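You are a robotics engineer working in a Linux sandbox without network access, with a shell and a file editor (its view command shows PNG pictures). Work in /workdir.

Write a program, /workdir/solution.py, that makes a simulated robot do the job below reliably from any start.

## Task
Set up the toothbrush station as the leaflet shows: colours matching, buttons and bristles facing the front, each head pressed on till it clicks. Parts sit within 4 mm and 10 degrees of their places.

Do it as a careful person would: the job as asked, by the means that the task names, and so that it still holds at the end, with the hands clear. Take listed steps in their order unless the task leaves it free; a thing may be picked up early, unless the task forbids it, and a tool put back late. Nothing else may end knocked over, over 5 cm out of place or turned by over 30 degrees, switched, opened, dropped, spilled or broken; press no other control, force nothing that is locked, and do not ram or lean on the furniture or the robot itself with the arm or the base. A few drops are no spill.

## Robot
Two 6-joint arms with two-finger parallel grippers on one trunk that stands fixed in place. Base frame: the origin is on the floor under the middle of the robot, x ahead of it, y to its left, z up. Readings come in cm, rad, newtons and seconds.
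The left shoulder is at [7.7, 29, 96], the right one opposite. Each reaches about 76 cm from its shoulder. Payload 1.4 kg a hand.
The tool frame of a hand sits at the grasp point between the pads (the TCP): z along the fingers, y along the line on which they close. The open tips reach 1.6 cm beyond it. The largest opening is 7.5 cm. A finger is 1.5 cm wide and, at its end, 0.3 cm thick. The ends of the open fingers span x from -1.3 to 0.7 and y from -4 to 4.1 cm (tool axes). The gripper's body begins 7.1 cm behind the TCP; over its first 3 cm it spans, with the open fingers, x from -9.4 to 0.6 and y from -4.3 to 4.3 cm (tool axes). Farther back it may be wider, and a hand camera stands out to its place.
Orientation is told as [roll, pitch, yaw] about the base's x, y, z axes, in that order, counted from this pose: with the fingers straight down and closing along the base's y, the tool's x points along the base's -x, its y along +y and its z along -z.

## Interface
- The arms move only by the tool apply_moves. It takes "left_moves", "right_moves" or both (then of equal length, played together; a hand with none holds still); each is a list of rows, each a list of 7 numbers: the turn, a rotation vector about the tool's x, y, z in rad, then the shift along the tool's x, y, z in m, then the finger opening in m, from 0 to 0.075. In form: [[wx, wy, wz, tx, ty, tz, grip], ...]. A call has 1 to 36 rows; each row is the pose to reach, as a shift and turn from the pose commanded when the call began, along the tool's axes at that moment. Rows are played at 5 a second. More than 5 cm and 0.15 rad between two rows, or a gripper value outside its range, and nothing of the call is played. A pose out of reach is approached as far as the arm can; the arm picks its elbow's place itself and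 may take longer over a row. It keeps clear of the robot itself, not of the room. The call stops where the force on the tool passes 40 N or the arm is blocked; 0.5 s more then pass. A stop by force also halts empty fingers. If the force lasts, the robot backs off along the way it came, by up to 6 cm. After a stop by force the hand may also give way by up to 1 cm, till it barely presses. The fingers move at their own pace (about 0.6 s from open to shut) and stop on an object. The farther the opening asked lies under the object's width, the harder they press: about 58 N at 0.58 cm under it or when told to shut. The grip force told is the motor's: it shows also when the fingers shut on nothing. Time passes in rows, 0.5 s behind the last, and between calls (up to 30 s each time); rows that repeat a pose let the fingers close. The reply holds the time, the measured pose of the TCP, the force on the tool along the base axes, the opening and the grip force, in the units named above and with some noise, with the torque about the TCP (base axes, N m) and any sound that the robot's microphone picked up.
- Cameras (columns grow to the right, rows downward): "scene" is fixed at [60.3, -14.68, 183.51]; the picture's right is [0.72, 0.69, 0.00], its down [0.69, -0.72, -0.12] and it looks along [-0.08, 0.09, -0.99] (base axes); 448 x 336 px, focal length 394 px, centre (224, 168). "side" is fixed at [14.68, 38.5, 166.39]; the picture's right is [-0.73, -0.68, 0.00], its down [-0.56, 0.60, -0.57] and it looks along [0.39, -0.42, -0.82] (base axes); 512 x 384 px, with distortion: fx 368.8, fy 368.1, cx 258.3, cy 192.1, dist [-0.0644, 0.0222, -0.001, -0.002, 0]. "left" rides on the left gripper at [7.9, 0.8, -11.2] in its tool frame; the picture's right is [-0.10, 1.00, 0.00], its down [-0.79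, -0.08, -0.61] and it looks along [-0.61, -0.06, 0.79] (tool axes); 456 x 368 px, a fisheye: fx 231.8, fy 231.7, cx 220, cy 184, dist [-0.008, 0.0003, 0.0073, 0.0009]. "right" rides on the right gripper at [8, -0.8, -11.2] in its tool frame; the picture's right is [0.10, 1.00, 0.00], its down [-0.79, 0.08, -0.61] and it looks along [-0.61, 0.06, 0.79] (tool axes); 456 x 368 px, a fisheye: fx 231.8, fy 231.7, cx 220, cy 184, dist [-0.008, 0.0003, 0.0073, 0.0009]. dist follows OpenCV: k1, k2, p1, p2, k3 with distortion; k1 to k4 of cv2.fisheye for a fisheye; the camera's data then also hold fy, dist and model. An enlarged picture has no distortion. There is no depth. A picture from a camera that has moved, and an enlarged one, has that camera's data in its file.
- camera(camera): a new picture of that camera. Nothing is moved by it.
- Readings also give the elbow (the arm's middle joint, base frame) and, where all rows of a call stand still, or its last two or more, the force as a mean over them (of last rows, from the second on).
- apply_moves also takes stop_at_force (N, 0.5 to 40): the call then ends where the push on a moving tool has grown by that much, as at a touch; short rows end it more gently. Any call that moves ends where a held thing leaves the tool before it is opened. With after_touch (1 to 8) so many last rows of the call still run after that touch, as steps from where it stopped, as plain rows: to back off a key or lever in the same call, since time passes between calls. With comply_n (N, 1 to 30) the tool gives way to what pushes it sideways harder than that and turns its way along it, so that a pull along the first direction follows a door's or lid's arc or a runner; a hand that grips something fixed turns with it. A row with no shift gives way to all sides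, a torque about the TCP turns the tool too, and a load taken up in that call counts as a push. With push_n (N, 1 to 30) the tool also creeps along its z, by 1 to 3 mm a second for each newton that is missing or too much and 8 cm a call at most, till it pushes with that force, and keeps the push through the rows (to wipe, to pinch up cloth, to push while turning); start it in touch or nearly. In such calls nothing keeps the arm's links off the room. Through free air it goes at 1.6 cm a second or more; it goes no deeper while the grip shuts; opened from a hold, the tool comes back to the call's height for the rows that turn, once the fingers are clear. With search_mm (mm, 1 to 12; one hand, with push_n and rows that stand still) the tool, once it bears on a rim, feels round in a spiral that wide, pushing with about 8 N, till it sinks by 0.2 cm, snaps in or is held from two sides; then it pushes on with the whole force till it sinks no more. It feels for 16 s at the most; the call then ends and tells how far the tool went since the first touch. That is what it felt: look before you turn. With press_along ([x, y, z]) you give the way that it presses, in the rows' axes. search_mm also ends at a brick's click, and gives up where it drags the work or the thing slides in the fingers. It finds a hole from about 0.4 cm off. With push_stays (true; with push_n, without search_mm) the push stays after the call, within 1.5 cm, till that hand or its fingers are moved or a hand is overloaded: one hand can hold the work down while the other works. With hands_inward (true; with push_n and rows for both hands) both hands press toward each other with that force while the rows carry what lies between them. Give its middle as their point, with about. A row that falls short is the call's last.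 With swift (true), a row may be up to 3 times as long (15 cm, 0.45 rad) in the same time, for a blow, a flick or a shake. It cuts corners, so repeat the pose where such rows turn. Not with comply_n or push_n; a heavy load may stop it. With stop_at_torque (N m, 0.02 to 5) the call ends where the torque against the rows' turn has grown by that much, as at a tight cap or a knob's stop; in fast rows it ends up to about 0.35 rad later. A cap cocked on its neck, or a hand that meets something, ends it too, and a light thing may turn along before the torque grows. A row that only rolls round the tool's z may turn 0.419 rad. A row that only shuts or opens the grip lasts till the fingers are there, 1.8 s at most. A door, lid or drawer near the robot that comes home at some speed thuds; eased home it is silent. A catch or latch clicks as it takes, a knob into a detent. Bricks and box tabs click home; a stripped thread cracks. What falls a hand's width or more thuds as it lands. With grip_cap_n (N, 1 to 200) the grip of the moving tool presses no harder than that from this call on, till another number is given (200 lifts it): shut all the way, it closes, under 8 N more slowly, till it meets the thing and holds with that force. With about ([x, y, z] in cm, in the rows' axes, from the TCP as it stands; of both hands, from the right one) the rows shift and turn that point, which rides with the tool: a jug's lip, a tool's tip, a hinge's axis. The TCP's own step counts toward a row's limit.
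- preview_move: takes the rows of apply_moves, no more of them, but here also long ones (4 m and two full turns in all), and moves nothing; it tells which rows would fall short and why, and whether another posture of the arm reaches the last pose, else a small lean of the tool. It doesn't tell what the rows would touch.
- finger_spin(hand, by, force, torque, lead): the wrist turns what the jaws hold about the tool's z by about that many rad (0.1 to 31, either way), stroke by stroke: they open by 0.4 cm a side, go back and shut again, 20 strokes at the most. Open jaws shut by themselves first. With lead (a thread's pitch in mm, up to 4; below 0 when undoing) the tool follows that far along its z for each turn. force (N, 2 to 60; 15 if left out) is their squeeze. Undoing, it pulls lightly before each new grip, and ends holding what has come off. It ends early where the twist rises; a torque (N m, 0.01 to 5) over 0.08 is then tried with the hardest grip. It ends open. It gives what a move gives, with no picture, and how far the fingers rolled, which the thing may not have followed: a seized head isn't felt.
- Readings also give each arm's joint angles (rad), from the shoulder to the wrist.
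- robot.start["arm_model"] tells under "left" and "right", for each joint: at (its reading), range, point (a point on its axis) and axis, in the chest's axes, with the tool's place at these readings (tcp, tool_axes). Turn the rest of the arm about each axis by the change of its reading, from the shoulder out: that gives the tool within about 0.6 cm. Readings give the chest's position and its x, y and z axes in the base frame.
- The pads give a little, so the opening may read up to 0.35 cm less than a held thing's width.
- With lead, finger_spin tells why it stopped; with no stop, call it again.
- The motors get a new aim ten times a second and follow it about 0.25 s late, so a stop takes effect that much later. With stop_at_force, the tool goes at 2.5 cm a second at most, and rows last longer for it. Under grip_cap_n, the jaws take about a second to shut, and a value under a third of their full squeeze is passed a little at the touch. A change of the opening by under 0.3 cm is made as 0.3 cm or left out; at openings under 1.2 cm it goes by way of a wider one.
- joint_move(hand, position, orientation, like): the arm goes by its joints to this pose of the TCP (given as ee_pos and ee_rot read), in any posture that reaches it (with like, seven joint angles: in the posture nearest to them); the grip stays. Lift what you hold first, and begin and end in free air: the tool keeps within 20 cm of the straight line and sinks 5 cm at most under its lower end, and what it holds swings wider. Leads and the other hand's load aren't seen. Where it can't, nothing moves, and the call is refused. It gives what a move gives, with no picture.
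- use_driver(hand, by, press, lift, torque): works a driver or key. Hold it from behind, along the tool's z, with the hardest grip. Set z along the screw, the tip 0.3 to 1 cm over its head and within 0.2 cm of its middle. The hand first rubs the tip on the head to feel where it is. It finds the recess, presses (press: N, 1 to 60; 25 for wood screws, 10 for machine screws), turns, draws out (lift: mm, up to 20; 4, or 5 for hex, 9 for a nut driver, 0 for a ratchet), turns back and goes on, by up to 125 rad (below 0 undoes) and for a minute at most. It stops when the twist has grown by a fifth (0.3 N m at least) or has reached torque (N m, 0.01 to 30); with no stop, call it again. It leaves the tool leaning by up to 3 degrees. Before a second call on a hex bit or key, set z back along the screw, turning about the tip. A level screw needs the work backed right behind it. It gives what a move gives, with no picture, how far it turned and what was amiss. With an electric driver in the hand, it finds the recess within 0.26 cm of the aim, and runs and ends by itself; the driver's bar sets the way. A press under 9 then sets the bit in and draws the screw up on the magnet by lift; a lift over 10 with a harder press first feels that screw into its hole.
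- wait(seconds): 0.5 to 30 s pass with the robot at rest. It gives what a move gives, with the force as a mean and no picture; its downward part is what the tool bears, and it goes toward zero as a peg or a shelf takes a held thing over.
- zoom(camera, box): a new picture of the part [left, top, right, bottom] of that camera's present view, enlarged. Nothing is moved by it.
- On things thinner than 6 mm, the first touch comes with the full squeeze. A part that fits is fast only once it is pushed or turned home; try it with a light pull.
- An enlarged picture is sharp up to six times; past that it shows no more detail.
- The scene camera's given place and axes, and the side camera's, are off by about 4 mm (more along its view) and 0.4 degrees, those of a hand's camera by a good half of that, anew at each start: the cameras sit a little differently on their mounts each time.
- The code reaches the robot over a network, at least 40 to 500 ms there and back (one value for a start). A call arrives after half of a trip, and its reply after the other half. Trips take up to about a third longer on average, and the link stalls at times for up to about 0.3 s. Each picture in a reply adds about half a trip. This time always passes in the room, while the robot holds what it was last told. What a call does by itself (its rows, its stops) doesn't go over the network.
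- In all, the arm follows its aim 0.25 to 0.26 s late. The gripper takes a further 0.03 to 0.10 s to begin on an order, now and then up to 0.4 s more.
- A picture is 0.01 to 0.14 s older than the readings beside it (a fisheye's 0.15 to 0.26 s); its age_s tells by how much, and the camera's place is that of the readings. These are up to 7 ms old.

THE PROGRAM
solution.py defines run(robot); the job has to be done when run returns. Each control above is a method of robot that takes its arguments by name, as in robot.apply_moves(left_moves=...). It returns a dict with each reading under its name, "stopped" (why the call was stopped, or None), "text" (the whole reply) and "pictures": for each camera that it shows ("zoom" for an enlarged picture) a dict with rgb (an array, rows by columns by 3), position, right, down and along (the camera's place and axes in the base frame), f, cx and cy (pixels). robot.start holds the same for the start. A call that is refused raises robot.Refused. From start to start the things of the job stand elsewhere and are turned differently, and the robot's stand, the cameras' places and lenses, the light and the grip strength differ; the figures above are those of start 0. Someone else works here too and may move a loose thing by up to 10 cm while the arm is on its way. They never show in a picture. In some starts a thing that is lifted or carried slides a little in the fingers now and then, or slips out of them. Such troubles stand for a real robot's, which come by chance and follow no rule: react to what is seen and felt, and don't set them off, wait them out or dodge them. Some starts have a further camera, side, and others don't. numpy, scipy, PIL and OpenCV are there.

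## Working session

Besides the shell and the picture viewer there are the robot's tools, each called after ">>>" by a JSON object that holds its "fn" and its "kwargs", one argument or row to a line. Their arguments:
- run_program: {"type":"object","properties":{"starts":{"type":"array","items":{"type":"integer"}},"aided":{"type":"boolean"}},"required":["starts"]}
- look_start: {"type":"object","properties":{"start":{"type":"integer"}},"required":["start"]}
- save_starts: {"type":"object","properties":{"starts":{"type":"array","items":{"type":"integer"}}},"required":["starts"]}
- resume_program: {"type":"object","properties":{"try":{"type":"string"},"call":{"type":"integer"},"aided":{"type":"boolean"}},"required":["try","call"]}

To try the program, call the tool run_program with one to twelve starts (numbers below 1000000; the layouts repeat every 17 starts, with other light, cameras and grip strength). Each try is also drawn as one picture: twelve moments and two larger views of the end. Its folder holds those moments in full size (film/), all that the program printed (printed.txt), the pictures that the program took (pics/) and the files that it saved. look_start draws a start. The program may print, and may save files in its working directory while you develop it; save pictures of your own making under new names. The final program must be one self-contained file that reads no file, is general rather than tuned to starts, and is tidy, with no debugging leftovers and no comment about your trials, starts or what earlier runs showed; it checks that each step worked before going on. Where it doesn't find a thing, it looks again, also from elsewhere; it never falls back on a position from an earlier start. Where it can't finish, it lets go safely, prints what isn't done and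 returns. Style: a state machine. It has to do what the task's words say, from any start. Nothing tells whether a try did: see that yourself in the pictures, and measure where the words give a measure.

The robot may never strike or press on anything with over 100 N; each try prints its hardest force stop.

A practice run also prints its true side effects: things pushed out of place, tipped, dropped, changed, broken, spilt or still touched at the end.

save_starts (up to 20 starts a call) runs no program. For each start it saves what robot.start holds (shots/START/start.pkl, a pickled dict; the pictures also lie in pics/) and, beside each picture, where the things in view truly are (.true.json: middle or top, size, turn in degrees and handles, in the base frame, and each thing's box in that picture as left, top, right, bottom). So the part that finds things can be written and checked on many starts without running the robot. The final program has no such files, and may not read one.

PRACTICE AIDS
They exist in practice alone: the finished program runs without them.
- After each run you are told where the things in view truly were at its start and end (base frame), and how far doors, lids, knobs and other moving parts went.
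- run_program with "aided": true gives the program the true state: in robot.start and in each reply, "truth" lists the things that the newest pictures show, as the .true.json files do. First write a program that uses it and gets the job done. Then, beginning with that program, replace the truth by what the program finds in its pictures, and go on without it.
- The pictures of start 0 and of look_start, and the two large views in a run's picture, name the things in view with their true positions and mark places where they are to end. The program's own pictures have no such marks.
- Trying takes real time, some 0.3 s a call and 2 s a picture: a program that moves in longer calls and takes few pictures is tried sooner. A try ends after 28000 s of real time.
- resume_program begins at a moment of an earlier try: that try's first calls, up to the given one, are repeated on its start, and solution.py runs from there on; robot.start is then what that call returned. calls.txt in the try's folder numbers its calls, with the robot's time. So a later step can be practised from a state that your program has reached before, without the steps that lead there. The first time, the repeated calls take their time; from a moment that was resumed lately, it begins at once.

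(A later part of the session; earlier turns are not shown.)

>>> {"fn": "run_program", "kwargs": {
  "starts": [143,144,145,146,147,148,149,150,151,152,153,154],
  "aided": false
}}

```text
start 143: the program ran to its end; ended at 1525 s after 883 calls; force stops 0; side effects: none; picture: runs/039_start143/film.png
truly, at the start (base frame, cm): toothbrush handle middle [48.0, 26.4, 77.0], turned -90.0 degrees; name ring middle [42.0, -19.5, 76.5], turned -90.0 degrees; toothbrush handle middle [48.0, 20.2, 77.0], turned -90.0 degrees; name ring middle [54.0, -19.5, 76.5], turned -90.0 degrees; toothbrush handle middle [48.0, 32.6, 77.0], turned -90.0 degrees; name ring middle [48.0, -19.5, 76.5], turned -90.0 degrees; sand timer middle [34.2, -31.4, 78.3], turned -40.0 degrees; rinsing beaker middle [66.8, -29.3, 76.7], turned -84.0 degrees; brush head middle [53.8, -26.0, 78.9], turned -80.0 degrees; brush head middle [47.8, -26.0, 78.9], turned -98.0 degrees; brush head middle [41.8, -26.0, 78.9], turned -86.0 degrees; toothbrush station middle [47.0, -1.0, 76.7], turned -90.0 degrees; toothbrush board middle [48.0, -1.0, 75.4], turned -90.0 degrees
truly, at the end (base frame, cm): toothbrush handle middle [47.7, 9.5, 84.3], turned -91.0 degrees; name ring middle [47.7, 9.5, 90.1], turned -87.0 degrees; toothbrush handle middle [47.7, 4.3, 84.3], turned -92.0 degrees; name ring middle [47.6, 4.3, 90.1], turned -28.0 degrees; toothbrush handle middle [47.7, -1.0, 84.3], turned -90.0 degrees; name ring middle [47.7, -1.0, 90.1], turned -120.0 degrees; sand timer middle [47.7, -5.5, 80.5], turned 114.0 degrees; rinsing beaker middle [47.7, -11.0, 80.6], turned -45.0 degrees; brush head middle [47.5, -1.0, 94.2], turned -92.0 degrees; brush head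 middle [47.5, 9.5, 94.2], turned -87.0 degrees; brush head middle [47.5, 4.3, 94.2], turned -90.0 degrees; bathroom door middle [0.0, 66.9, 99.9], turned to 0.0 degrees (shut 0.0, open 100.0)
truly, parts that move: bathroom door turns from 0 (shut) to 100 (open) degrees: 0 at the start, 0 to 0 on the way, 0 at the end
Setback: stopped in row 6 (right hand): the held thing left the tool; the commanded pose is now the measured one
Setback: stopped in row 19 (right hand): the held thing left the tool; the commanded pose is now the measured one
The station is set up.

start 144: the program ran to its end; ended at 1272 s after 775 calls; force stops 0; side effects: none; picture: runs/039_start144/film.png
truly, at the start (base frame, cm): toothbrush handle middle [58.0, 26.4, 77.0], turned -90.0 degrees; name ring middle [52.0, -19.5, 76.5], turned -90.0 degrees; toothbrush handle middle [58.0, 20.2, 77.0], turned -90.0 degrees; name ring middle [64.0, -19.5, 76.5], turned -90.0 degrees; toothbrush handle middle [58.0, 32.6, 77.0], turned -90.0 degrees; name ring middle [58.0, -19.5, 76.5], turned -90.0 degrees; sand timer middle [44.5, -29.0, 78.3], turned 19.0 degrees; rinsing beaker middle [65.6, -34.2, 79.6], turned 5.0 degrees; brush head middle [63.8, -26.0, 78.9], turned -80.0 degrees; brush head middle [57.8, -26.0, 78.9], turned -98.0 degrees; brush head middle [51.8, -26.0, 78.9], turned -86.0 degrees; bathroom door middle [10.0, 66.9, 99.9], turned to 0.0 degrees (shut 0.0, open 100.0)
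truly, at the end (base frame, cm): toothbrush handle middle [57.7, 9.5, 84.3], turned -90.0 degrees; name ring middle [57.7, 9.5, 90.1], turned -49.0 degrees; toothbrush handle middle [57.7, 4.3, 84.3], turned -90.0 degrees; name ring middle [57.6, 4.2, 90.1], turned -69.0 degrees; toothbrush handle middle [57.7, -0.9, 84.3], turned -91.0 degrees; name ring middle [57.7, -1.0, 90.1], turned -92.0 degrees; sand timer middle [57.7, -5.5, 80.5], turned 99.0 degrees; rinsing beaker middle [57.6, -11.0, 80.6], turned 136.0 degrees; brush head middle [57.5, 4.3, 94.2], turned -92.0 degrees; brush head middle [57.5, -0.9, 94.2], turned -94.0 degrees; brush head middle [57.5, 9.5, 94.2], turned -90.0 degrees; bathroom door middle [10.0, 66.9, 99.9], turned to 0.0 degrees (shut 0.0, open 100.0)
truly, parts that move: bathroom door turns from 0 (shut) to 100 (open) degrees: 0 at the start, 0 to 0 on the way, 0 at the end
The station is set up.

start 145: the program ran to its end; ended at 1150 s after 683 calls; force stops 0; side effects: none; picture: runs/039_start145/film.png
truly, at the start (base frame, cm): toothbrush handle middle [48.0, 26.4, 77.0], turned -90.0 degrees; name ring middle [42.0, -19.5, 76.5], turned -90.0 degrees; toothbrush handle middle [48.0, 20.2, 77.0], turned -90.0 degrees; name ring middle [54.0, -19.5, 76.5], turned -90.0 degrees; toothbrush handle middle [48.0, 32.6, 77.0], turned -90.0 degrees; name ring middle [48.0, -19.5, 76.5], turned -90.0 degrees; sand timer middle [60.3, -21.7, 78.3], turned -4.0 degrees; rinsing beaker middle [38.6, -32.1, 79.6], turned 14.0 degrees; brush head middle [53.8, -26.0, 78.9], turned -80.0 degrees; brush head middle [47.8, -26.0, 78.9], turned -98.0 degrees; brush head middle [41.8, -26.0, 78.9], turned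 -86.0 degrees; toothbrush station middle [47.0, -1.0, 76.7], turned -90.0 degrees; toothbrush board middle [48.0, -1.0, 75.4], turned -90.0 degrees
truly, at the end (base frame, cm): toothbrush handle middle [47.6, 9.5, 84.3], turned -90.0 degrees; name ring middle [47.6, 9.5, 90.1], turned -74.0 degrees; toothbrush handle middle [47.7, 4.3, 84.3], turned -90.0 degrees; name ring middle [47.7, 4.3, 90.1], turned -41.0 degrees; toothbrush handle middle [47.6, -0.9, 84.3], turned -90.0 degrees; name ring middle [47.6, -0.9, 90.1], turned -70.0 degrees; sand timer middle [47.6, -5.4, 80.5], turned 155.0 degrees; rinsing beaker middle [47.6, -11.0, 80.6], turned 148.0 degrees; brush head middle [47.4, -0.9, 94.2], turned -90.0 degrees; brush head middle [47.5, 4.3, 94.2], turned -90.0 degrees; brush head middle [47.4, 9.5, 94.2], turned -90.0 degrees; bathroom door middle [0.0, 66.9, 99.9], turned to 0.0 degrees (shut 0.0, open 100.0)
truly, parts that move: bathroom door turns from 0 (shut) to 100 (open) degrees: 0 at the start, 0 to 0 on the way, 0 at the end
The station is set up.

start 146: the program ran to its end; ended at 1310 s after 779 calls; force stops 0; side effects: none; picture: runs/039_start146/film.png
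truly, at the start (base frame, cm): toothbrush handle middle [48.0, 31.4, 77.0], turned -90.0 degrees; name ring middle [42.0, -14.5, 76.5], turned -90.0 degrees; toothbrush handle middle [48.0, 25.2, 77.0], turned -90.0 degrees; name ring middle [54.0, -14.5, 76.5], turned -90.0 degrees; toothbrush handle middle [48.0, 37.6, 77.0], turned -90.0 degrees; name ring middle [48.0, -14.5, 76.5], turned -90.0 degrees; sand timer middle [51.1, -26.0, 79.5], turned 61.0 degrees; rinsing beaker middle [33.7, -16.7, 78.4], turned 9.0 degrees; brush head middle [53.8, -21.0, 78.9], turned -80.0 degrees; brush head middle [47.8, -21.0, 78.9], turned -98.0 degrees; brush head middle [41.8, -21.0, 78.9], turned -86.0 degrees; toothbrush station middle [47.0, 4.0, 76.7], turned -90.0 degrees; toothbrush board middle [48.0, 4.0, 75.4], turned -90.0 degrees
truly, at the end (base frame, cm): toothbrush handle middle [47.7, 14.4, 84.3], turned -93.0 degrees; name ring middle [47.7, 14.4, 90.1], turned -95.0 degrees; toothbrush handle middle [47.7, 9.3, 84.3], turned -91.0 degrees; name ring middle [47.7, 9.3, 90.1], turned -62.0 degrees; toothbrush handle middle [47.6, 4.1, 84.3], turned -91.0 degrees; name ring middle [47.6, 4.1, 90.1], turned -7.0 degrees; sand timer middle [47.5, -0.5, 80.5], turned 171.0 degrees; rinsing beaker middle [47.5, -6.0, 80.6], turned 57.0 degrees; brush head middle [47.4, 4.1, 94.2], turned -92.0 degrees; brush head middle [47.5, 9.3, 94.2], turned -92.0 degrees; brush head middle [47.4, 14.4, 94.2], turned -85.0 degrees; bathroom door middle [0.0, 71.9, 99.9], turned to 0.0 degrees (shut 0.0, open 100.0)
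truly, parts that move: bathroom door turns from 0 (shut) to 100 (open) degrees: 0 at the start, 0 to 0 on the way, 0 at the end
Setback: the teal handle is not where it was
The station is set up.

start 147: the program ran to its end; ended at 1623 s after 1047 calls; force stops 0; side effects: brush timer on the floor; picture: runs/039_start147/film.png
truly, at the start (base frame, cm): toothbrush handle middle [53.0, 41.4, 77.0], turned -90.0 degrees; name ring middle [47.0, -4.5, 76.5], turned -90.0 degrees; toothbrush handle middle [53.0, 35.2, 77.0], turned -90.0 degrees; name ring middle [59.0, -4.5, 76.5], turned -90.0 degrees; toothbrush handle middle [53.0, 47.6, 77.0], turned -90.0 degrees; name ring middle [53.0, -4.5, 76.5], turned -90.0 degrees; sand timer middle [38.7, -8.3, 75.1], turned -90.0 degrees; rinsing beaker middle [51.4, -16.6, 79.6], turned -103.0 degrees; brush head middle [58.8, -11.0, 78.9], turned -80.0 degrees; brush head middle [52.8, -11.0, 78.9], turned -98.0 degrees; brush head middle [46.8, -11.0, 78.9], turned -86.0 degrees; toothbrush station middle [52.0, 14.0, 76.7], turned -90.0 degrees; toothbrush board middle [53.0, 14.0, 75.4], turned -90.0 degrees
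truly, at the end (base frame, cm): toothbrush handle middle [52.6, 24.5, 84.3], turned -89.0 degrees; name ring middle [52.7, 24.6, 90.1], turned -143.0 degrees; toothbrush handle middle [52.6, 19.3, 84.3], turned -90.0 degrees; name ring middle [52.7, 19.3, 90.1], turned -44.0 degrees; toothbrush handle middle [52.6, 14.2, 84.3], turned -89.0 degrees; name ring middle [52.6, 14.2, 90.1], turned -147.0 degrees; sand timer middle [30.2, -16.0, 1.1], turned -154.0 degrees; rinsing beaker middle [44.1, 2.0, 79.6], turned -54.0 degrees; brush head middle [52.4, 19.3, 94.1], turned -88.0 degrees; brush head middle [52.4, 14.2, 94.2], turned -92.0 degrees; brush head middle [52.4, 24.5, 94.2], turned -92.0 degrees
truly, parts that move: bathroom door turns from 0 (shut) to 100 (open) degrees: 0 at the start, 0 to 0 on the way, 0 at the end
Setback: stopped in row 7 (left hand): the held thing left the tool; the commanded pose is now the measured one
Setback: stopped in row 5 (left hand): the held thing left the tool; the commanded pose is now the measured one
Setback: the timer is not where it was
Setback: stopped in row 22 (right hand): the held thing left the tool; the commanded pose is now the measured one
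Not done: timer, beaker

start 148: the program ran to its end; ended at 1181 s after 715 calls; force stops 0; side effects: none; picture: runs/039_start148/film.png
truly, at the start (base frame, cm): toothbrush handle middle [48.0, 31.4, 77.0], turned -90.0 degrees; name ring middle [42.0, -14.5, 76.5], turned -90.0 degrees; toothbrush handle middle [48.0, 25.2, 77.0], turned -90.0 degrees; name ring middle [54.0, -14.5, 76.5], turned -90.0 degrees; toothbrush handle middle [48.0, 37.6, 77.0], turned -90.0 degrees; name ring middle [48.0, -14.5, 76.5], turned -90.0 degrees; sand timer middle [33.0, -11.8, 75.1], turned -91.0 degrees; rinsing beaker middle [66.2, -17.2, 76.7], turned -91.0 degrees; brush head middle [53.8, -21.0, 78.9], turned -80.0 degrees; brush head middle [47.8, -21.0, 78.9], turned -98.0 degrees; brush head middle [41.8, -21.0, 78.9], turned -86.0 degrees; toothbrush station middle [47.0, 4.0, 76.7], turned -90.0 degrees; toothbrush board middle [48.0, 4.0, 75.4], turned -90.0 degrees
truly, at the end (base frame, cm): toothbrush handle middle [47.6, 14.5, 84.3], turned -90.0 degrees; name ring middle [47.5, 14.5, 90.1], turned -141.0 degrees; toothbrush handle middle [47.6, 9.2, 84.3], turned -90.0 degrees; name ring middle [47.5, 9.2, 90.1], turned 6.0 degrees; toothbrush handle middle [47.7, 4.1, 84.3], turned -90.0 degrees; name ring middle [47.6, 4.0, 90.1], turned 11.0 degrees; sand timer middle [47.6, -0.4, 80.5], turned -84.0 degrees; rinsing beaker middle [47.7, -6.0, 80.6], turned -84.0 degrees; brush head middle [47.5, 4.1, 94.2], turned -90.0 degrees; brush head middle [47.4, 9.2, 94.2], turned -90.0 degrees; brush head middle [47.4, 14.5, 94.2], turned -92.0 degrees; bathroom door middle [0.0, 71.9, 99.9], turned to 0.0 degrees (shut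 0.0, open 100.0)
truly, parts that move: bathroom door turns from 0 (shut) to 100 (open) degrees: 0 at the start, 0 to 0 on the way, 0 at the end
The station is set up.

start 149: the program ran to its end; ended at 1010 s after 658 calls; force stops 0; side effects: none; picture: runs/039_start149/film.png
truly, at the start (base frame, cm): toothbrush handle middle [43.0, 36.4, 77.0], turned -90.0 degrees; name ring middle [37.0, -9.5, 76.5], turned -90.0 degrees; toothbrush handle middle [43.0, 30.2, 77.0], turned -90.0 degrees; name ring middle [49.0, -9.5, 76.5], turned -90.0 degrees; toothbrush handle middle [43.0, 42.6, 77.0], turned -90.0 degrees; name ring middle [43.0, -9.5, 76.5], turned -90.0 degrees; sand timer middle [45.1, -25.7, 79.5], turned -46.0 degrees; rinsing beaker middle [34.0, -22.2, 79.6], turned -36.0 degrees; brush head middle [48.8, -16.0, 78.9], turned -80.0 degrees; brush head middle [42.8, -16.0, 78.9], turned -98.0 degrees; brush head middle [36.8, -16.0, 78.9], turned -86.0 degrees; toothbrush station middle [42.0, 9.0, 76.7], turned -90.0 degrees; toothbrush board middle [43.0, 9.0, 75.4], turned -90.0 degrees; toothbrush leaflet middle [67.1, 20.6, 87.3], turned -95.0 degrees
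truly, at the end (base frame, cm): toothbrush handle middle [42.6, 19.5, 84.3], turned -90.0 degrees; name ring middle [42.6, 19.5, 90.1], turned -77.0 degrees; toothbrush handle middle [42.6, 14.3, 84.3], turned -91.0 degrees; name ring middle [42.7, 14.3, 90.1], turned -123.0 degrees; toothbrush handle middle [42.6, 9.1, 84.3], turned -90.0 degrees; name ring middle [42.6, 9.1, 90.1], turned -153.0 degrees; sand timer middle [42.5, 4.5, 80.5], turned 48.0 degrees; rinsing beaker middle [42.5, -1.0, 80.6], turned 62.0 degrees; brush head middle [42.4, 9.1, 94.2], turned -90.0 degrees; brush head middle [42.4, 14.3, 94.2], turned -91.0 degrees; brush head middle [42.4, 19.5, 94.2], turned -89.0 degrees
The station is set up.

start 150: the program ran to its end; ended at 1033 s after 712 calls; force stops 0; side effects: none; picture: runs/039_start150/film.png
truly, at the start (base frame, cm): toothbrush handle middle [48.0, 31.4, 77.0], turned -90.0 degrees; name ring middle [42.0, -14.5, 76.5], turned -90.0 degrees; toothbrush handle middle [48.0, 25.2, 77.0], turned -90.0 degrees; name ring middle [54.0, -14.5, 76.5], turned -90.0 degrees; toothbrush handle middle [48.0, 37.6, 77.0], turned -90.0 degrees; name ring middle [48.0, -14.5, 76.5], turned -90.0 degrees; sand timer middle [55.5, -30.6, 79.5], turned 45.0 degrees; rinsing beaker middle [46.8, -31.1, 79.6], turned -179.0 degrees; brush head middle [53.8, -21.0, 78.9], turned -80.0 degrees; brush head middle [47.8, -21.0, 78.9], turned -98.0 degrees; brush head middle [41.8, -21.0, 78.9], turned -86.0 degrees; toothbrush station middle [47.0, 4.0, 76.7], turned -90.0 degrees; toothbrush board middle [48.0, 4.0, 75.4], turned -90.0 degrees
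truly, at the end (base frame, cm): toothbrush handle middle [47.6, 14.6, 84.3], turned -90.0 degrees; name ring middle [47.5, 14.6, 90.1], turned -149.0 degrees; toothbrush handle middle [47.7, 9.2, 84.3], turned -90.0 degrees; name ring middle [47.7, 9.3, 90.1], turned -68.0 degrees; toothbrush handle middle [47.6, 4.0, 84.3], turned -91.0 degrees; name ring middle [47.6, 4.0, 90.1], turned -32.0 degrees; sand timer middle [47.6, -0.4, 80.5], turned -180.0 degrees; rinsing beaker middle [47.6, -5.9, 80.6], turned -141.0 degrees; brush head middle [47.4, 9.2, 94.2], turned -91.0 degrees; brush head middle [47.4, 4.0, 94.2], turned -88.0 degrees; brush head middle [47.4, 14.6, 94.2], turned -92.0 degrees; bathroom door middle [0.0, 71.9, 99.9], turned to 0.0 degrees (shut 0.0, open 100.0)
truly, parts that move: bathroom door turns from 0 (shut) to 100 (open) degrees: 0 at the start, 0 to 0 on the way, 0 at the end
The station is set up.

start 151: the program ran to its end; ended at 1278 s after 741 calls; force stops 0; side effects: none; picture: runs/039_start151/film.png
truly, at the start (base frame, cm): toothbrush handle middle [53.0, 26.4, 77.0], turned -90.0 degrees; name ring middle [47.0, -19.5, 76.5], turned -90.0 degrees; toothbrush handle middle [53.0, 20.2, 77.0], turned -90.0 degrees; name ring middle [59.0, -19.5, 76.5], turned -90.0 degrees; toothbrush handle middle [53.0, 32.6, 77.0], turned -90.0 degrees; name ring middle [53.0, -19.5, 76.5], turned -90.0 degrees; sand timer middle [49.2, -30.7, 79.5], turned -98.0 degrees; rinsing beaker middle [40.1, -34.1, 78.4], turned 12.0 degrees; brush head middle [58.8, -26.0, 78.9], turned -80.0 degrees; brush head middle [52.8, -26.0, 78.9], turned -98.0 degrees; brush head middle [46.8, -26.0, 78.9],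 turned -86.0 degrees; toothbrush station middle [52.0, -1.0, 76.7], turned -90.0 degrees; toothbrush board middle [53.0, -1.0, 75.4], turned -90.0 degrees
truly, at the end (base frame, cm): toothbrush handle middle [52.7, 9.5, 84.3], turned -90.0 degrees; name ring middle [52.7, 9.5, 90.1], turned -72.0 degrees; toothbrush handle middle [52.7, 4.3, 84.3], turned -91.0 degrees; name ring middle [52.7, 4.3, 90.1], turned -17.0 degrees; toothbrush handle middle [52.7, -0.9, 84.3], turned -90.0 degrees; name ring middle [52.7, -0.9, 90.1], turned -88.0 degrees; sand timer middle [52.6, -5.5, 80.5], turned 34.0 degrees; rinsing beaker middle [52.6, -10.9, 80.6], turned 103.0 degrees; brush head middle [52.4, -0.9, 94.2], turned -92.0 degrees; brush head middle [52.4, 4.3, 94.2], turned -90.0 degrees; brush head middle [52.5, 9.5, 94.2], turned -92.0 degrees; bathroom door middle [5.0, 66.9, 99.9], turned to 0.0 degrees (shut 0.0, open 100.0)
truly, parts that move: bathroom door turns from 0 (shut) to 100 (open) degrees: 0 at the start, 0 to 0 on the way, 0 at the end
The station is set up.

start 152: the program ran to its end; ended at 1253 s after 718 calls; force stops 0; side effects: none; picture: runs/039_start152/film.png
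truly, at the start (base frame, cm): toothbrush handle middle [48.0, 26.4, 77.0], turned -90.0 degrees; name ring middle [42.0, -19.5, 76.5], turned -90.0 degrees; toothbrush handle middle [48.0, 20.2, 77.0], turned -90.0 degrees; name ring middle [54.0, -19.5, 76.5], turned -90.0 degrees; toothbrush handle middle [48.0, 32.6, 77.0], turned -90.0 degrees; name ring middle [48.0, -19.5, 76.5], turned -90.0 degrees; sand timer middle [56.4, -30.2, 79.5], turned 16.0 degrees; rinsing beaker middle [34.9, -30.0, 78.4], turned 74.0 degrees; brush head middle [53.8, -26.0, 78.9], turned -80.0 degrees; brush head middle [47.8, -26.0, 78.9], turned -98.0 degrees; brush head middle [41.8, -26.0, 78.9], turned -86.0 degrees; toothbrush station middle [47.0, -1.0, 76.7], turned -90.0 degrees; toothbrush board middle [48.0, -1.0, 75.4], turned -90.0 degrees
truly, at the end (base frame, cm): toothbrush handle middle [47.6, 9.5, 84.3], turned -90.0 degrees; name ring middle [47.7, 9.5, 90.1], turned -74.0 degrees; toothbrush handle middle [47.5, 4.2, 84.3], turned -89.0 degrees; name ring middle [47.6, 4.2, 90.1], turned -17.0 degrees; toothbrush handle middle [47.6, -1.0, 84.3], turned -92.0 degrees; name ring middle [47.6, -0.9, 90.1], turned -133.0 degrees; sand timer middle [47.6, -5.5, 80.5], turned 122.0 degrees; rinsing beaker middle [47.5, -11.0, 80.6], turned -146.0 degrees; brush head middle [47.3, 4.2, 94.2], turned -89.0 degrees; brush head middle [47.4, -1.0, 94.2], turned -90.0 degrees; brush head middle [47.4, 9.5, 94.2], turned -91.0 degrees; bathroom door middle [0.0, 66.9, 99.9], turned to 0.0 degrees (shut 0.0, open 100.0)
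truly, parts that move: bathroom door turns from 0 (shut) to 100 (open) degrees: 0 at the start, 0 to 0 on the way, 0 at the end
Setback: stopped in row 12 (right hand): the held thing left the tool; the commanded pose is now the measured one
The station is set up.

start 153: the program ran to its end; ended at 1149 s after 712 calls; force stops 0; side effects: none; picture: runs/039_start153/film.png
truly, at the start (base frame, cm): toothbrush handle middle [53.0, 26.4, 77.0], turned -90.0 degrees; name ring middle [47.0, -19.5, 76.5], turned -90.0 degrees; toothbrush handle middle [53.0, 20.2, 77.0], turned -90.0 degrees; name ring middle [59.0, -19.5, 76.5], turned -90.0 degrees; toothbrush handle middle [53.0, 32.6, 77.0], turned -90.0 degrees; name ring middle [53.0, -19.5, 76.5], turned -90.0 degrees; sand timer middle [64.8, -32.9, 78.3], turned -176.0 degrees; rinsing beaker middle [49.3, -31.9, 79.6], turned -19.0 degrees; brush head middle [58.8, -26.0, 78.9], turned -80.0 degrees; brush head middle [52.8, -26.0, 78.9], turned -98.0 degrees; brush head middle [46.8, -26.0, 78.9], turned -86.0 degrees; bathroom door middle [5.0, 66.9, 99.9], turned to 0.0 degrees (shut 0.0, open 100.0)
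truly, at the end (base frame, cm): toothbrush handle middle [52.7, 9.5, 84.3], turned -86.0 degrees; name ring middle [52.7, 9.5, 90.1], turned -68.0 degrees; toothbrush handle middle [52.7, 4.3, 84.3], turned -90.0 degrees; name ring middle [52.7, 4.2, 90.1], turned -35.0 degrees; toothbrush handle middle [52.6, -0.9, 84.3], turned -91.0 degrees; name ring middle [52.6, -1.0, 90.1], turned 20.0 degrees; sand timer middle [52.6, -5.6, 80.5], turned -149.0 degrees; rinsing beaker middle [52.6, -10.9, 80.6], turned 132.0 degrees; brush head middle [52.5, 4.3, 94.2], turned -92.0 degrees; brush head middle [52.4, -0.9, 94.2], turned -93.0 degrees; brush head middle [52.5, 9.5, 94.2], turned -91.0 degrees; bathroom door middle [5.0, 66.9, 99.9], turned to 0.0 degrees (shut 0.0, open 100.0)
truly, parts that move: bathroom door turns from 0 (shut) to 100 (open) degrees: 0 at the start, 0 to 0 on the way, 0 at the end
The station is set up.

start 154: the program ran to its end; ended at 1383 s after 865 calls; force stops 0; side effects: none; picture: runs/039_start154/film.png
truly, at the start (base frame, cm): toothbrush handle middle [48.0, 36.4, 77.0], turned -90.0 degrees; name ring middle [42.0, -9.5, 76.5], turned -90.0 degrees; toothbrush handle middle [48.0, 30.2, 77.0], turned -90.0 degrees; name ring middle [54.0, -9.5, 76.5], turned -90.0 degrees; toothbrush handle middle [48.0, 42.6, 77.0], turned -90.0 degrees; name ring middle [48.0, -9.5, 76.5], turned -90.0 degrees; sand timer middle [35.4, -26.5, 78.3], turned 125.0 degrees; rinsing beaker middle [65.9, -30.4, 76.7], turned 87.0 degrees; brush head middle [53.8, -16.0, 78.9], turned -80.0 degrees; brush head middle [47.8, -16.0, 78.9], turned -98.0 degrees; brush head middle [41.8, -16.0, 78.9], turned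 -86.0 degrees; toothbrush station middle [47.0, 9.0, 76.7], turned -90.0 degrees; toothbrush board middle [48.0, 9.0, 75.4], turned -90.0 degrees
truly, at the end (base frame, cm): toothbrush handle middle [47.7, 19.5, 84.3], turned -91.0 degrees; name ring middle [47.7, 19.5, 90.1], turned -129.0 degrees; toothbrush handle middle [47.6, 14.3, 84.3], turned -90.0 degrees; name ring middle [47.6, 14.3, 90.1], turned -47.0 degrees; toothbrush handle middle [47.6, 9.1, 84.3], turned -90.0 degrees; name ring middle [47.6, 9.1, 90.1], turned -147.0 degrees; sand timer middle [47.6, 4.6, 80.5], turned -80.0 degrees; rinsing beaker middle [47.6, -0.9, 80.6], turned -180.0 degrees; brush head middle [47.4, 14.3, 94.2], turned -89.0 degrees; brush head middle [47.4, 9.1, 94.2], turned -91.0 degrees; brush head middle [47.5, 19.5, 94.2], turned -91.0 degrees
Setback: stopped in row 5 (left hand): the held thing left the tool; the commanded pose is now the measured one
The station is set up.
```

View /workdir/runs/039_start147/film.png

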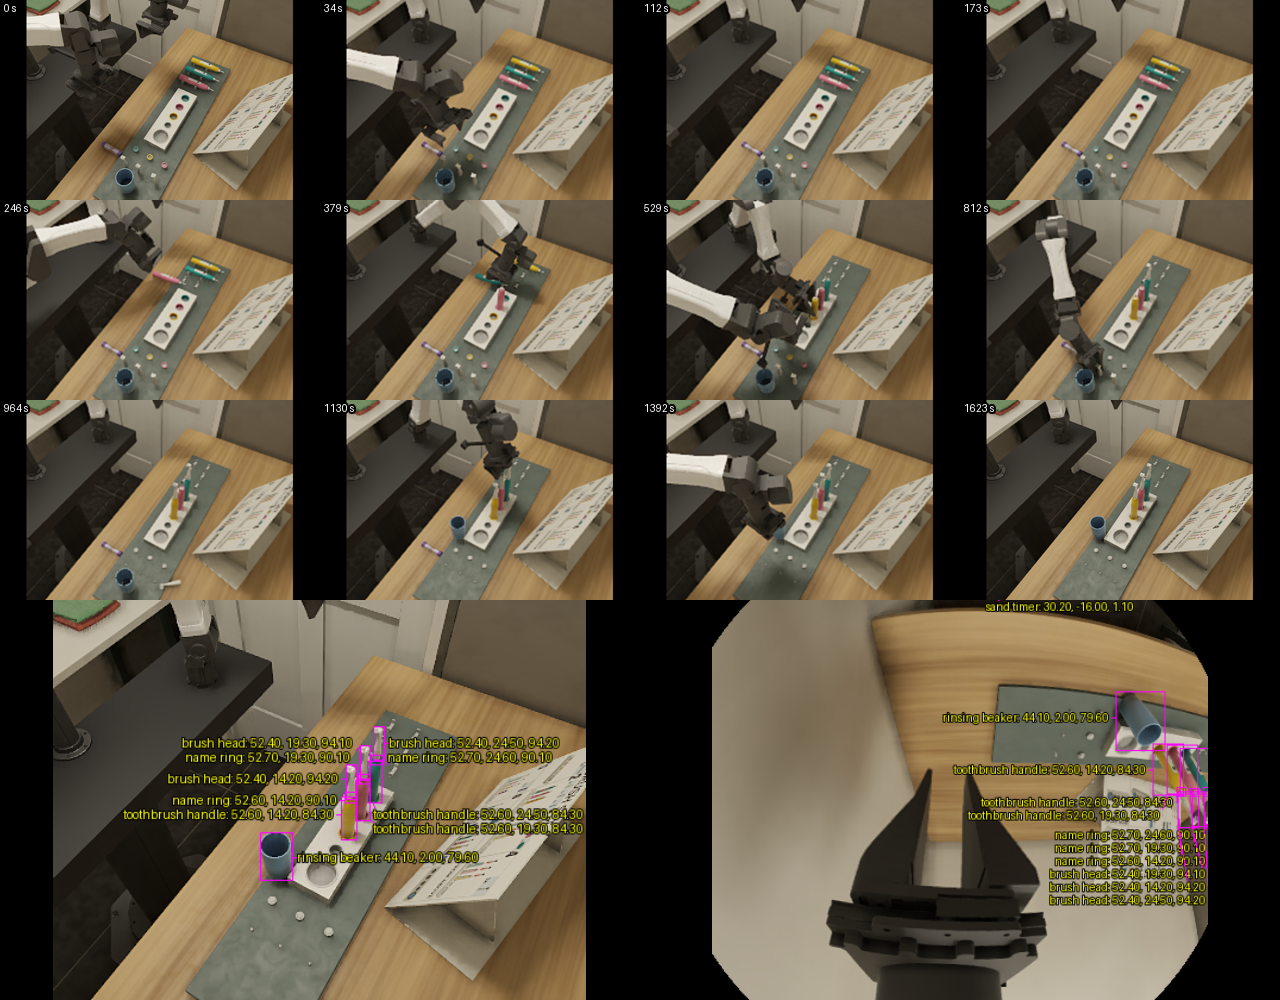

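```bash
cd /workdir && cp solution.py tmp/final_b.py; ls runs/039_start147; cat runs/039_start147/printed.txt; grep -n -i -E "stopped|thud|left the" runs/039_start147/calls.txt | cut -c1-250; wc -l runs/039_start147/calls.txt
```

```text
calls.txt
film
film.png
pics
printed.txt
solution.py
Setback: stopped in row 7 (left hand): the held thing left the tool; the commanded pose is now the measured one
Setback: stopped in row 5 (left hand): the held thing left the tool; the commanded pose is now the measured one
Setback: the timer is not where it was
Setback: stopped in row 22 (right hand): the held thing left the tool; the commanded pose is now the measured one
Not done: timer, beaker
1047 runs/039_start147/calls.txt
```

```bash
cd /workdir && cat src/pa_task.py
```

```text
# ---------------------------------------------------------------------- task

HOVER = 1.3
RETRY_OFFSETS = [(0, 0, 0), (0, 0, 0), (0.15, 0, 0), (-0.15, 0, 0), (0, 0.15, 0), (0, -0.15, 0)]
VENTURES = (0, 4, 7, 10, 13)
MOST_TRIES, MOST_SEARCHES, MOST_SETBACKS = 10, 14, 40


class State(enum.Enum):
    SURVEY = enum.auto()
    CHOOSE = enum.auto()
    SEARCH = enum.auto()
    PLAN = enum.auto()
    FETCH = enum.auto()
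    TWIST = enum.auto()
    STAGE = enum.auto()
    CARRY = enum.auto()
    ALIGN = enum.auto()
    INSERT = enum.auto()
    PRESS = enum.auto()
    RELEASE = enum.auto()
    REVIEW = enum.auto()
    RECOVER = enum.auto()
    FINISH = enum.auto()
    END = enum.auto()


class Job:
    """A part and its seat, a point in the axes of its base. The part is free of the base from the
    height clear above the seat, and is guided by it below the height mouth."""

    def __init__(self, name, kind, colour, base, seat, clear, mouth):
        self.part = Body(name, kind, PART_SHAPES[kind](colour), colour)
        self.name, self.kind, self.base, self.seat = name, kind, base, seat
        self.clear, self.mouth = clear, mouth
        self.turn_cost = np.where((YAWS == 0) | (kind not in FACED), 0,
                                  6 + 0.05 * abs(YAWS) if kind == "handle" else np.inf)
        self.tries = self.searches = self.snags = 0
        self.checked, self.last_seen, self.click_due = True, None, kind == "head"


def leaflet_steps(socket_colours):
    """The jobs in the leaflet's order: handles, rings, heads, timer, beaker."""
    def in_station(name, kind, colour, hole):
        return Job(name, kind, colour, "station", hole - WELL_DEPTH * EZ, WELL_DEPTH + 0.1, WELL_DEPTH + 0.1)

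    def on_handle(kind, own_colour, colour, seat, mouth):
        return Job("%s for the %s handle" % (kind, colour), kind, own_colour, colour + " handle", seat * EZ,
                   SHAFT_TIP - seat, mouth - seat)
    return [[in_station(c + " handle", "handle", c, hole) for c, hole in zip(socket_colours, SOCKETS)],
            [on_handle("ring", c, c, SHOULDER, COLLAR_TOP) for c in socket_colours],
            [on_handle("head", "pale", c, COLLAR_TOP, SHAFT_TIP) for c in socket_colours],
            [in_station("timer", "timer", "purple", WELLS["timer"])],
            [in_station("beaker", "beaker", "blue", WELLS["beaker"])]]


class Task(Worker):
    """The state machine. Each state is a method that returns the next state; a setback in any
    of them leads to RECOVER."""

    def __init__(self, robot):
        super().__init__(robot)
        self.steps, self.jobs, self.reviewed = [], [], False
        self.job = self.arm = self.grasp = self.stopover = None
        self.yaw, self.cameras, self.misses, self.setbacks = 0, [], 0, 0

    def run(self):
        state = State.SURVEY
        while state is not State.END:
            try:
                state = getattr(self, state.name.lower())()
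            except Setback as setback:
                print("Setback:", setback)
                self.setbacks += 1
                state = State.RECOVER if self.setbacks < MOST_SETBACKS + 3 else State.END
        left = [job.name for job in self.jobs if not self.done(job) or job.click_due
                or (job.kind in FACED and abs(self.present_yaw(job)) > 10)] if self.jobs else ["everything"]
        print("Not done: " + ", ".join(left) if left else "The station is set up.")

    # ---- how things stand

    def goal(self, job, yaw=0.0):
        return Pose(self.world.pose(job.base).out(job.seat), self.world.pose("station").R @ yawed(yaw))

    def goal_costs(self, job):
        if job.base not in self.world.bodies:
            return []
        return self.planner.goal_costs(job.part, self.goal(job), job.turn_cost, job.clear + HOVER)

    def found(self, job):
        return job.name in self.world.bodies and job.part.sure

    def present_yaw(self, job):
        return heading(self.goal(job).R.T @ self.world.pose(job.name).R[:, 0])

    def misfit(self, job):
        """How far (cm) a part's foot is beside and above its seat, and its tilt (degrees)."""
        miss = self.goal(job).inverse() @ self.world.pose(job.name)
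        return norm(miss.p[:2]), miss.p[2], angle_between(miss.axis, EZ)

    def seated(self, job):
        if not self.found(job) or job.part.parent != job.base:
            return False
        beside, above, tilt = self.misfit(job)
        return beside < 0.45 and abs(above) < 0.28 and tilt < 7

    def yaws(self, job):
        """The turns from the front of a handle and of the head that is clicked on it and turns with it."""
        heads = [other for other in self.jobs if other.kind == "head" and other.base == job.name]
        yaws = np.array([self.present_yaw(each) for each in [job] + list(filter(self.seated, heads))])
        return yaws[abs(yaws - yaws[0]) < 20]

    def done(self, job):
        if job.kind != "handle" or not self.seated(job):
            return self.seated(job)
        return abs(self.yaws(job)).max() < 6 or abs(self.yaws(job).mean()) < 2.5

    def engaged(self, job):
        """Whether a part is in its socket or on its shaft."""
        beside, above, tilt = self.misfit(job)
        return beside < 0.35 and above < job.mouth - 0.4 and tilt < 12

    def caught(self, job):
        """Whether a held head is so far on its shaft that it would lift the handle."""
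        if job.kind != "head" or not self.found(job) or not self.world.carried(job.name):
            return False
        beside, above, _ = self.misfit(job)
        return self.clicked() or (beside < 1.0 and above < job.mouth - 0.8)

    def lose(self, job):
        job.last_seen = self.world.middle(job.name)
        self.world.forget(job.name)

    # ---- finding

    def survey(self):
        if not self.find_station():
            return State.FINISH
        self.go_round(ROUND)
        self.map_table()
        self.steps = leaflet_steps(self.world.bodies["station"].colour)
        self.jobs = sum(self.steps, [])
        for job in sorted(self.jobs, key=lambda job: -WIDTH[job.kind]):
            self.spot(job.part)
        return State.CHOOSE

    def choose(self):
        """What is in a hand comes first, then what is not found, then a look at earlier steps."""
        due = self.due()
        for self.arm in self.arms.values():
            load, self.arm.venture = self.planner.load(self.arm), 0
            if load:
                self.job = next(job for job in self.jobs if job.part is load)
                return State.CARRY if self.job in due and self.grips(self.arm, load) else State.STAGE
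        lacking = [job for job in self.jobs if not (self.found(job) and self.plausible(job.part))]
        if lacking:
            self.job = min(lacking, key=lambda job: job.name not in self.world.bodies)
            return State.SEARCH
        for job in self.jobs:
            job.last_seen = self.world.middle(job.name)
            job.checked &= bool(due) or self.reviewed
        self.reviewed = not due
        self.job = next((job for job in self.jobs if not job.checked), None)
        return State.REVIEW if self.job else State.PLAN if due else State.FINISH

    def due(self):
        """The open jobs of the first step that is not done."""
        for step in self.steps:
            if not all(self.done(job) for job in step):
                return [job for job in step if not self.done(job) and job.base in self.world.bodies]
        return []

    def search(self):
        """Makes sure of a part. If it is not where it seemed, looks at its seat and round about."""
        job, world = self.job, self.world
        if job.name in world.bodies:
            if self.examine(job.name):
                job.searches, job.checked = 0, True
                return State.CHOOSE
            self.dismiss(job)
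        job.searches += 1
        if job.searches > MOST_SEARCHES:
            return State.FINISH
        phase, was_seen = job.searches % 4, job.last_seen is not None
        if phase == 1 and was_seen and job.base in world.bodies and norm(job.last_seen - self.goal(job).p) < 14:
            job.part.sure = False
            world.put(job.part, job.base, world.pose(job.base).inverse() @ self.goal(job), RATTLE)
            return State.SEARCH
        if phase % 2 == 0 or not self.album:
            if was_seen and phase:
                self.go_about(job.last_seen, 0.03 * job.searches)
            else:
                self.go_round(ROUND + OUTSKIRTS, 0.01 * job.searches)
        self.spot(job.part, on_fixtures=job.searches > 4 and phase > 1)
        return State.CHOOSE

    def dismiss(self, job):
        """Gives up the place where a part seemed to be."""
        self.mirages.setdefault(job.name, []).append(self.world.pose(job.name) @ Pose(job.part.middle))
        self.world.forget(job.name)

    def review(self):
        """Looks once more at a part that is in place."""
        self.examine(self.job.name)
        self.job.checked = True
        return State.CHOOSE

    # ---- moving a part

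    def plan(self):
        """Chooses the next move: straight to a seat, by way of the table, or of a part in the way."""
        due = sorted(self.due(), key=self.rank)
        chosen = self.first_move(due) or self.way_out(due[0])
        if chosen:
            self.job, (self.arm, self.grasp, self.stopover) = chosen
            self.job.tries += 1
        if any(job.tries > MOST_TRIES or job.snags > MOST_TRIES for job in self.jobs):
            return State.FINISH
        return State.FETCH if chosen else State.CHOOSE

    def rank(self, job):
        """What was begun comes first, then what is nearest, so that no part passes over its like."""
        x, y, _ = self.world.pose("board").into(self.world.middle(job.name))
        return job.tries == 0, abs(y) if job.kind == "handle" else x

    def first_move(self, jobs):
        """The first of these jobs that has a move, and that move. If none has, the arm on a part's
        side may venture ever farther that way."""
        for venture, job in itertools.product(VENTURES, jobs):
            arm = self.arms_by(self.world.middle(job.name))[0]
            arm.venture = venture
            move = self.planner.transfer(job.part, self.goal_costs(job), self.free_spots())
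            if move:
                return job, move
            arm.venture = 0
        return None

    def way_out(self, job):
        """For a job with no move: by turns looks at its part again, clears the way, and seeks it elsewhere."""
        job.snags += 1
        if job.snags % 4 == 0:
            self.dismiss(job)
        job.part.sure = job.snags % 4 > 1
        return self.clearing_move(job) if job.snags % 4 == 3 else None

    def clearing_move(self, job):
        """The nearest loose part's job, and a move that takes that part out of the way."""
        place, spots = self.world.middle(job.name), self.free_spots()
        loose = [other for other in self.jobs if other is not job and other.base == "station" and not self.done(other)]
        for other in sorted(loose, key=lambda other: norm(self.world.middle(other.name) - place)):
            if norm(self.world.middle(other.name) - place) < 20:
                move = self.planner.transfer(other.part, self.goal_costs(other), spots[norm(spots - place) > 22], True)
                if move:
                    return other, move
        return None

    def fetch(self):
        """Takes a part. One that is in place already and needs only a push or a small turn stays there."""
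        job, arm = self.job, self.arm
        self.album, self.mirages, self.misses, self.sounds = [], {}, 0, ""
        in_place = (self.stopover is None and job.part.parent == job.base and self.engaged(job)
                    and abs(self.present_yaw(job)) < 20)
        self.take(arm, job.part, self.grasp)
        if in_place:
            return State.TWIST
        self.glide(arm, arm.hand().shifted(LIFT * EZ), 0.7)
        self.see(arm, [job.name], 2.0)
        if not self.grips(arm, job.part):
            raise Setback("the %s has slipped" % job.name)
        return State.CARRY if self.stopover is None else State.STAGE

    def twist(self):
        """Turns a part where it is."""
        job, arm = self.job, self.arm
        self.yaw, self.cameras = self.wanted_yaw(job), [arm]
        self.glide(arm, self.holding(job.part, self.goal(job, self.yaw), self.misfit(job)[1] + 0.1), 0.4)
        return State.INSERT

    def wanted_yaw(self, job):
        """The turn at which to leave a part: if a head is askew on its handle, they share the error."""
        yaws = self.yaws(job)
        return yaws[0] - yaws.mean() if job.kind in FACED else yaws[0]

    def stage(self):
        job, stopover, self.stopover = self.job, self.stopover, None
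        if stopover is None:
            self.grasp = job.part.local.inverse()
            stopover = self.planner.resting_place(self.arm, job.part, self.goal_costs(job), self.free_spots())
        if stopover is None:
            raise Setback("there is no place for the %s" % job.name)
        self.put_down(self.arm, job.part, stopover, self.grasp)
        return State.CHOOSE

    def carry(self):
        """Brings the part above its seat, and the other hand's camera to watch."""
        job, arm = self.job, self.arm
        costs = job.turn_cost + self.planner.stance_cost(
            arm, job.part, self.holding(job.part, self.goal(job, YAWS)), job.clear + HOVER)
        if self.misses >= len(RETRY_OFFSETS) or not np.isfinite(costs).any():
            return State.STAGE
        self.yaw = YAWS[costs.argmin()] + self.wanted_yaw(job) * (job.kind in FACED)
        self.travel(arm, arm.joints_for(self.holding(job.part, self.goal(job, self.yaw), job.clear + HOVER)))
        watched = self.watch(arm, self.goal(job).p + (job.clear + 0.5) * EZ, [job.name, job.base])
        self.cameras = [arm] + [self.planner.other(arm)] * watched
        return State.ALIGN

    def sight(self):
        """Measures the part and its base with the cameras at hand. Returns the part's matches."""
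        job, world = self.job, self.world
        points = np.vstack([star(self.goal(job).p + job.mouth * EZ, 3), world.pose(job.name).out(job.part.skin)])
        return [self.see(arm, [job.name, job.base], 0.5, points)[0] for arm in self.cameras]

    def align(self):
        """Brings the part over its seat as the cameras see it. A handle whose button does not show
        goes in as it is held, and is turned later."""
        job, arm = self.job, self.arm
        for _ in range(4):
            before = self.holding(job.part, self.goal(job, self.yaw), job.clear + HOVER - 0.3)
            facing, matches = self.present_yaw(job), self.sight()
            spun = wrapped(self.present_yaw(job) - facing)
            if job.kind == "handle" and abs(spun) > 10 and (self.misses > 1 or self.world.vague(job.part)):
                self.yaw += spun
            after = self.holding(job.part, self.goal(job, self.yaw), job.clear + HOVER - 0.3)
            if not self.grips(arm, job.part) or job.base not in self.world.bodies:
                raise Setback("the %s has slipped" % job.name)
            change = before.to(after)
            if norm(change[3:]) > 0.25 or norm(change[:3]) > 2.5 or arm.leeway(arm.joints_for(after)) < -0.02:
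                self.misses += 1
                return State.CARRY
            steady = norm(change[:3]) < 0.15 and norm(arm.hand().to(after)[:3]) < 0.4
            if steady and any(match.ok for match in matches):
                return State.INSERT
            self.glide(arm, after, 0.5)
        self.misses += 1
        return State.INSERT if any(match.ok for match in matches) else State.CARRY

    def insert(self):
        job, arm = self.job, self.arm
        seat = self.goal(job, self.yaw).shifted(RETRY_OFFSETS[self.misses % len(RETRY_OFFSETS)])
        if not self.engaged(job):
            if job.clear > job.mouth:
                self.glide(arm, self.holding(job.part, seat, job.mouth + 1.0), 0.4)
            self.aim_down(arm, job.part, seat, job.mouth)
        height = self.lower(arm, job.part, seat, job.mouth, -0.1)
        if job.kind == "head" and height < job.mouth - 0.4:
            return State.PRESS
        if height < 0.5:
            return State.RELEASE
        self.misses += 1
        self.glide(arm, self.holding(job.part, seat, job.clear + HOVER), 0.4)
        self.unsettle(job.base)
        return State.ALIGN if self.misses < len(RETRY_OFFSETS) else State.STAGE

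    def unsettle(self, base):
        """A handle that was touched may have moved in its socket."""
        for job in self.jobs:
            if job.name == base:
                job.checked = False
                self.world.loosen(base, spread([0.06, 0.06, 0], [0.2, 0.2, 1.5]))

    def press(self):
        self.push_home(self.arm, self.job.part, self.goal(self.job, self.yaw))
        return State.RELEASE

    def release(self):
        """Lets the part go on its seat, and looks how it sits. A head that has not clicked sits higher."""
        job, part = self.job, self.job.part
        proud = job.click_due = job.click_due and not self.clicked()
        rest = self.goal(job, self.present_yaw(job)).shifted(0.5 * proud * EZ)
        play = 0.08 if job.base == "station" else 0.03
        self.let_go(self.arm, part, job.base, rest,
                    spread([play, play, 0.06 + 0.3 * proud], [0.5, 0.5, 20 if proud else 2.5]))
        self.unsettle(job.base)
        part.sure = any(match.ok for match in self.sight()) and part.sure
        return State.CHOOSE

    # ---- ending

    def recover(self):
        """Sees what the hands still hold, and takes them clear."""
        self.stopover = None
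        if self.job and self.caught(self.job) and self.grips(self.arm, self.job.part):
            return State.RELEASE
        for arm in self.arms.values():
            self.stay(arm, 4)
            load = self.planner.load(arm)
            if load and arm.opening < 0.3:
                self.lose(next(job for job in self.jobs if job.part is load))
            if "station" in self.world.bodies:
                self.withdraw(arm)
            if arm.lead() > 1.2 and norm(arm.force) < 5:
                arm.anchor()
            if arm.opening < 0.3:
                self.set_grip(arm, 2.0)
        return State.FINISH if self.setbacks >= MOST_SETBACKS else State.CHOOSE if self.jobs else State.SURVEY

    def finish(self):
        """Puts down what is still held, and takes the hands away."""
        for arm in self.arms.values():
            load = self.planner.load(arm)
            place = load and self.planner.resting_place(arm, load, [], self.free_spots())
            if place:
                self.put_down(arm, load, place, load.local.inverse())
            self.park(arm)
        return State.END


def run(robot):
    Task(robot).run()
```

```bash
cd /workdir && sed -n 1,3p runs/039_start147/calls.txt | cut -c1-300; awk 'NR>=740 && NR<=900' runs/039_start147/calls.txt | cut -c1-170; ls runs/039_start147/pics | wc -l
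```

```text
1 3.1 s apply_moves
2 5.0 s apply_moves
3 6.3 s wait
740 1144.8 s wait
741 1144.8 s zoom
742 1146.8 s apply_moves
743 1148.2 s apply_moves
744 1150.6 s apply_moves
745 1153.6 s apply_moves
746 1154.9 s wait
747 1155.0 s zoom
748 1165.6 s apply_moves
749 1166.8 s wait
750 1166.9 s zoom
751 1168.7 s apply_moves
752 1170.9 s apply_moves
753 1172.2 s wait
754 1172.3 s zoom
755 1173.5 s apply_moves
756 1175.6 s apply_moves
757 1177.6 s apply_moves
758 1178.8 s wait
759 1178.9 s zoom
760 1188.4 s apply_moves
761 1189.8 s apply_moves
762 1191.2 s apply_moves
763 1193.5 s apply_moves
764 1194.7 s apply_moves
765 1198.7 s apply_moves
766 1203.1 s apply_moves
767 1204.4 s wait
768 1204.5 s zoom
769 1204.8 s zoom
770 1208.1 s apply_moves
771 1209.4 s wait
772 1209.4 s zoom
773 1209.8 s zoom
774 1214.8 s apply_moves
775 1218.0 s apply_moves
776 1219.3 s wait
777 1219.4 s zoom
778 1219.7 s zoom
779 1223.8 s apply_moves
780 1225.1 s wait
781 1225.2 s zoom
782 1225.5 s zoom
783 1228.9 s apply_moves
784 1233.4 s apply_moves
785 1234.6 s wait
786 1234.7 s zoom
787 1235.2 s zoom
788 1238.9 s apply_moves
789 1240.2 s wait
790 1240.2 s zoom
791 1240.6 s zoom
792 1246.0 s apply_moves
793 1249.3 s apply_moves
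794 1250.5 s wait
795 1250.6 s zoom
796 1250.9 s zoom
797 1255.1 s apply_moves
798 1256.3 s wait
799 1256.4 s zoom
800 1256.8 s zoom
801 1260.8 s apply_moves
802 1262.0 s wait
803 1262.1 s zoom
804 1262.6 s zoom
805 1265.1 s apply_moves
806 1266.4 s wait
807 1266.4 s zoom
808 1266.9 s zoom
809 1270.4 s apply_moves
810 1271.7 s wait
811 1271.7 s zoom
812 1272.1 s zoom
813 1274.3 s apply_moves
814 1275.5 s wait
815 1275.6 s zoom
816 1276.0 s zoom
817 1279.9 s apply_moves
818 1281.2 s wait
819 1281.2 s zoom
820 1281.7 s zoom
821 1285.3 s apply_moves
822 1286.6 s wait
823 1286.7 s zoom
824 1287.3 s zoom
825 1293.5 s apply_moves
826 1294.8 s wait
827 1294.8 s zoom
828 1295.2 s zoom
829 1298.0 s apply_moves
830 1299.3 s wait
831 1299.4 s zoom
832 1299.7 s zoom
833 1302.6 s apply_moves
834 1305.5 s apply_moves
835 1306.7 s wait
836 1306.8 s zoom
837 1307.3 s zoom
838 1310.1 s apply_moves
839 1311.4 s wait
840 1311.5 s zoom
841 1312.1 s zoom
842 1316.2 s apply_moves
843 1317.5 s wait
844 1317.6 s zoom
845 1318.1 s zoom
846 1320.6 s apply_moves
847 1321.9 s wait
848 1321.9 s zoom
849 1322.3 s zoom
850 1326.3 s apply_moves
851 1327.6 s wait
852 1327.6 s zoom
853 1328.2 s zoom
854 1332.8 s apply_moves
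855 1334.0 s wait
856 1334.1 s zoom
857 1334.5 s zoom
858 1340.7 s apply_moves
859 1342.0 s wait
860 1342.0 s zoom
861 1342.4 s zoom
862 1344.1 s apply_moves
863 1345.4 s wait
864 1345.5 s zoom
865 1345.7 s zoom
866 1357.3 s apply_moves
867 1358.6 s wait
868 1358.7 s zoom
869 1359.0 s zoom
870 1363.3 s apply_moves
871 1364.5 s wait
872 1364.6 s zoom
873 1365.0 s zoom
874 1370.2 s apply_moves
875 1373.4 s apply_moves
876 1374.7 s wait
877 1374.8 s zoom
878 1375.1 s zoom
879 1379.7 s apply_moves
880 1381.0 s wait
881 1381.0 s zoom
882 1381.4 s zoom
883 1386.2 s apply_moves
884 1387.4 s wait
885 1387.5 s zoom
886 1388.0 s zoom
887 1391.0 s apply_moves
888 1392.2 s wait
889 1392.3 s zoom
890 1392.7 s zoom
891 1396.3 s apply_moves
892 1397.6 s wait
893 1397.7 s zoom
894 1398.1 s zoom
895 1400.2 s apply_moves
896 1401.5 s wait
897 1401.5 s zoom
898 1401.9 s zoom
899 1406.1 s apply_moves
900 1407.4 s wait
618
```

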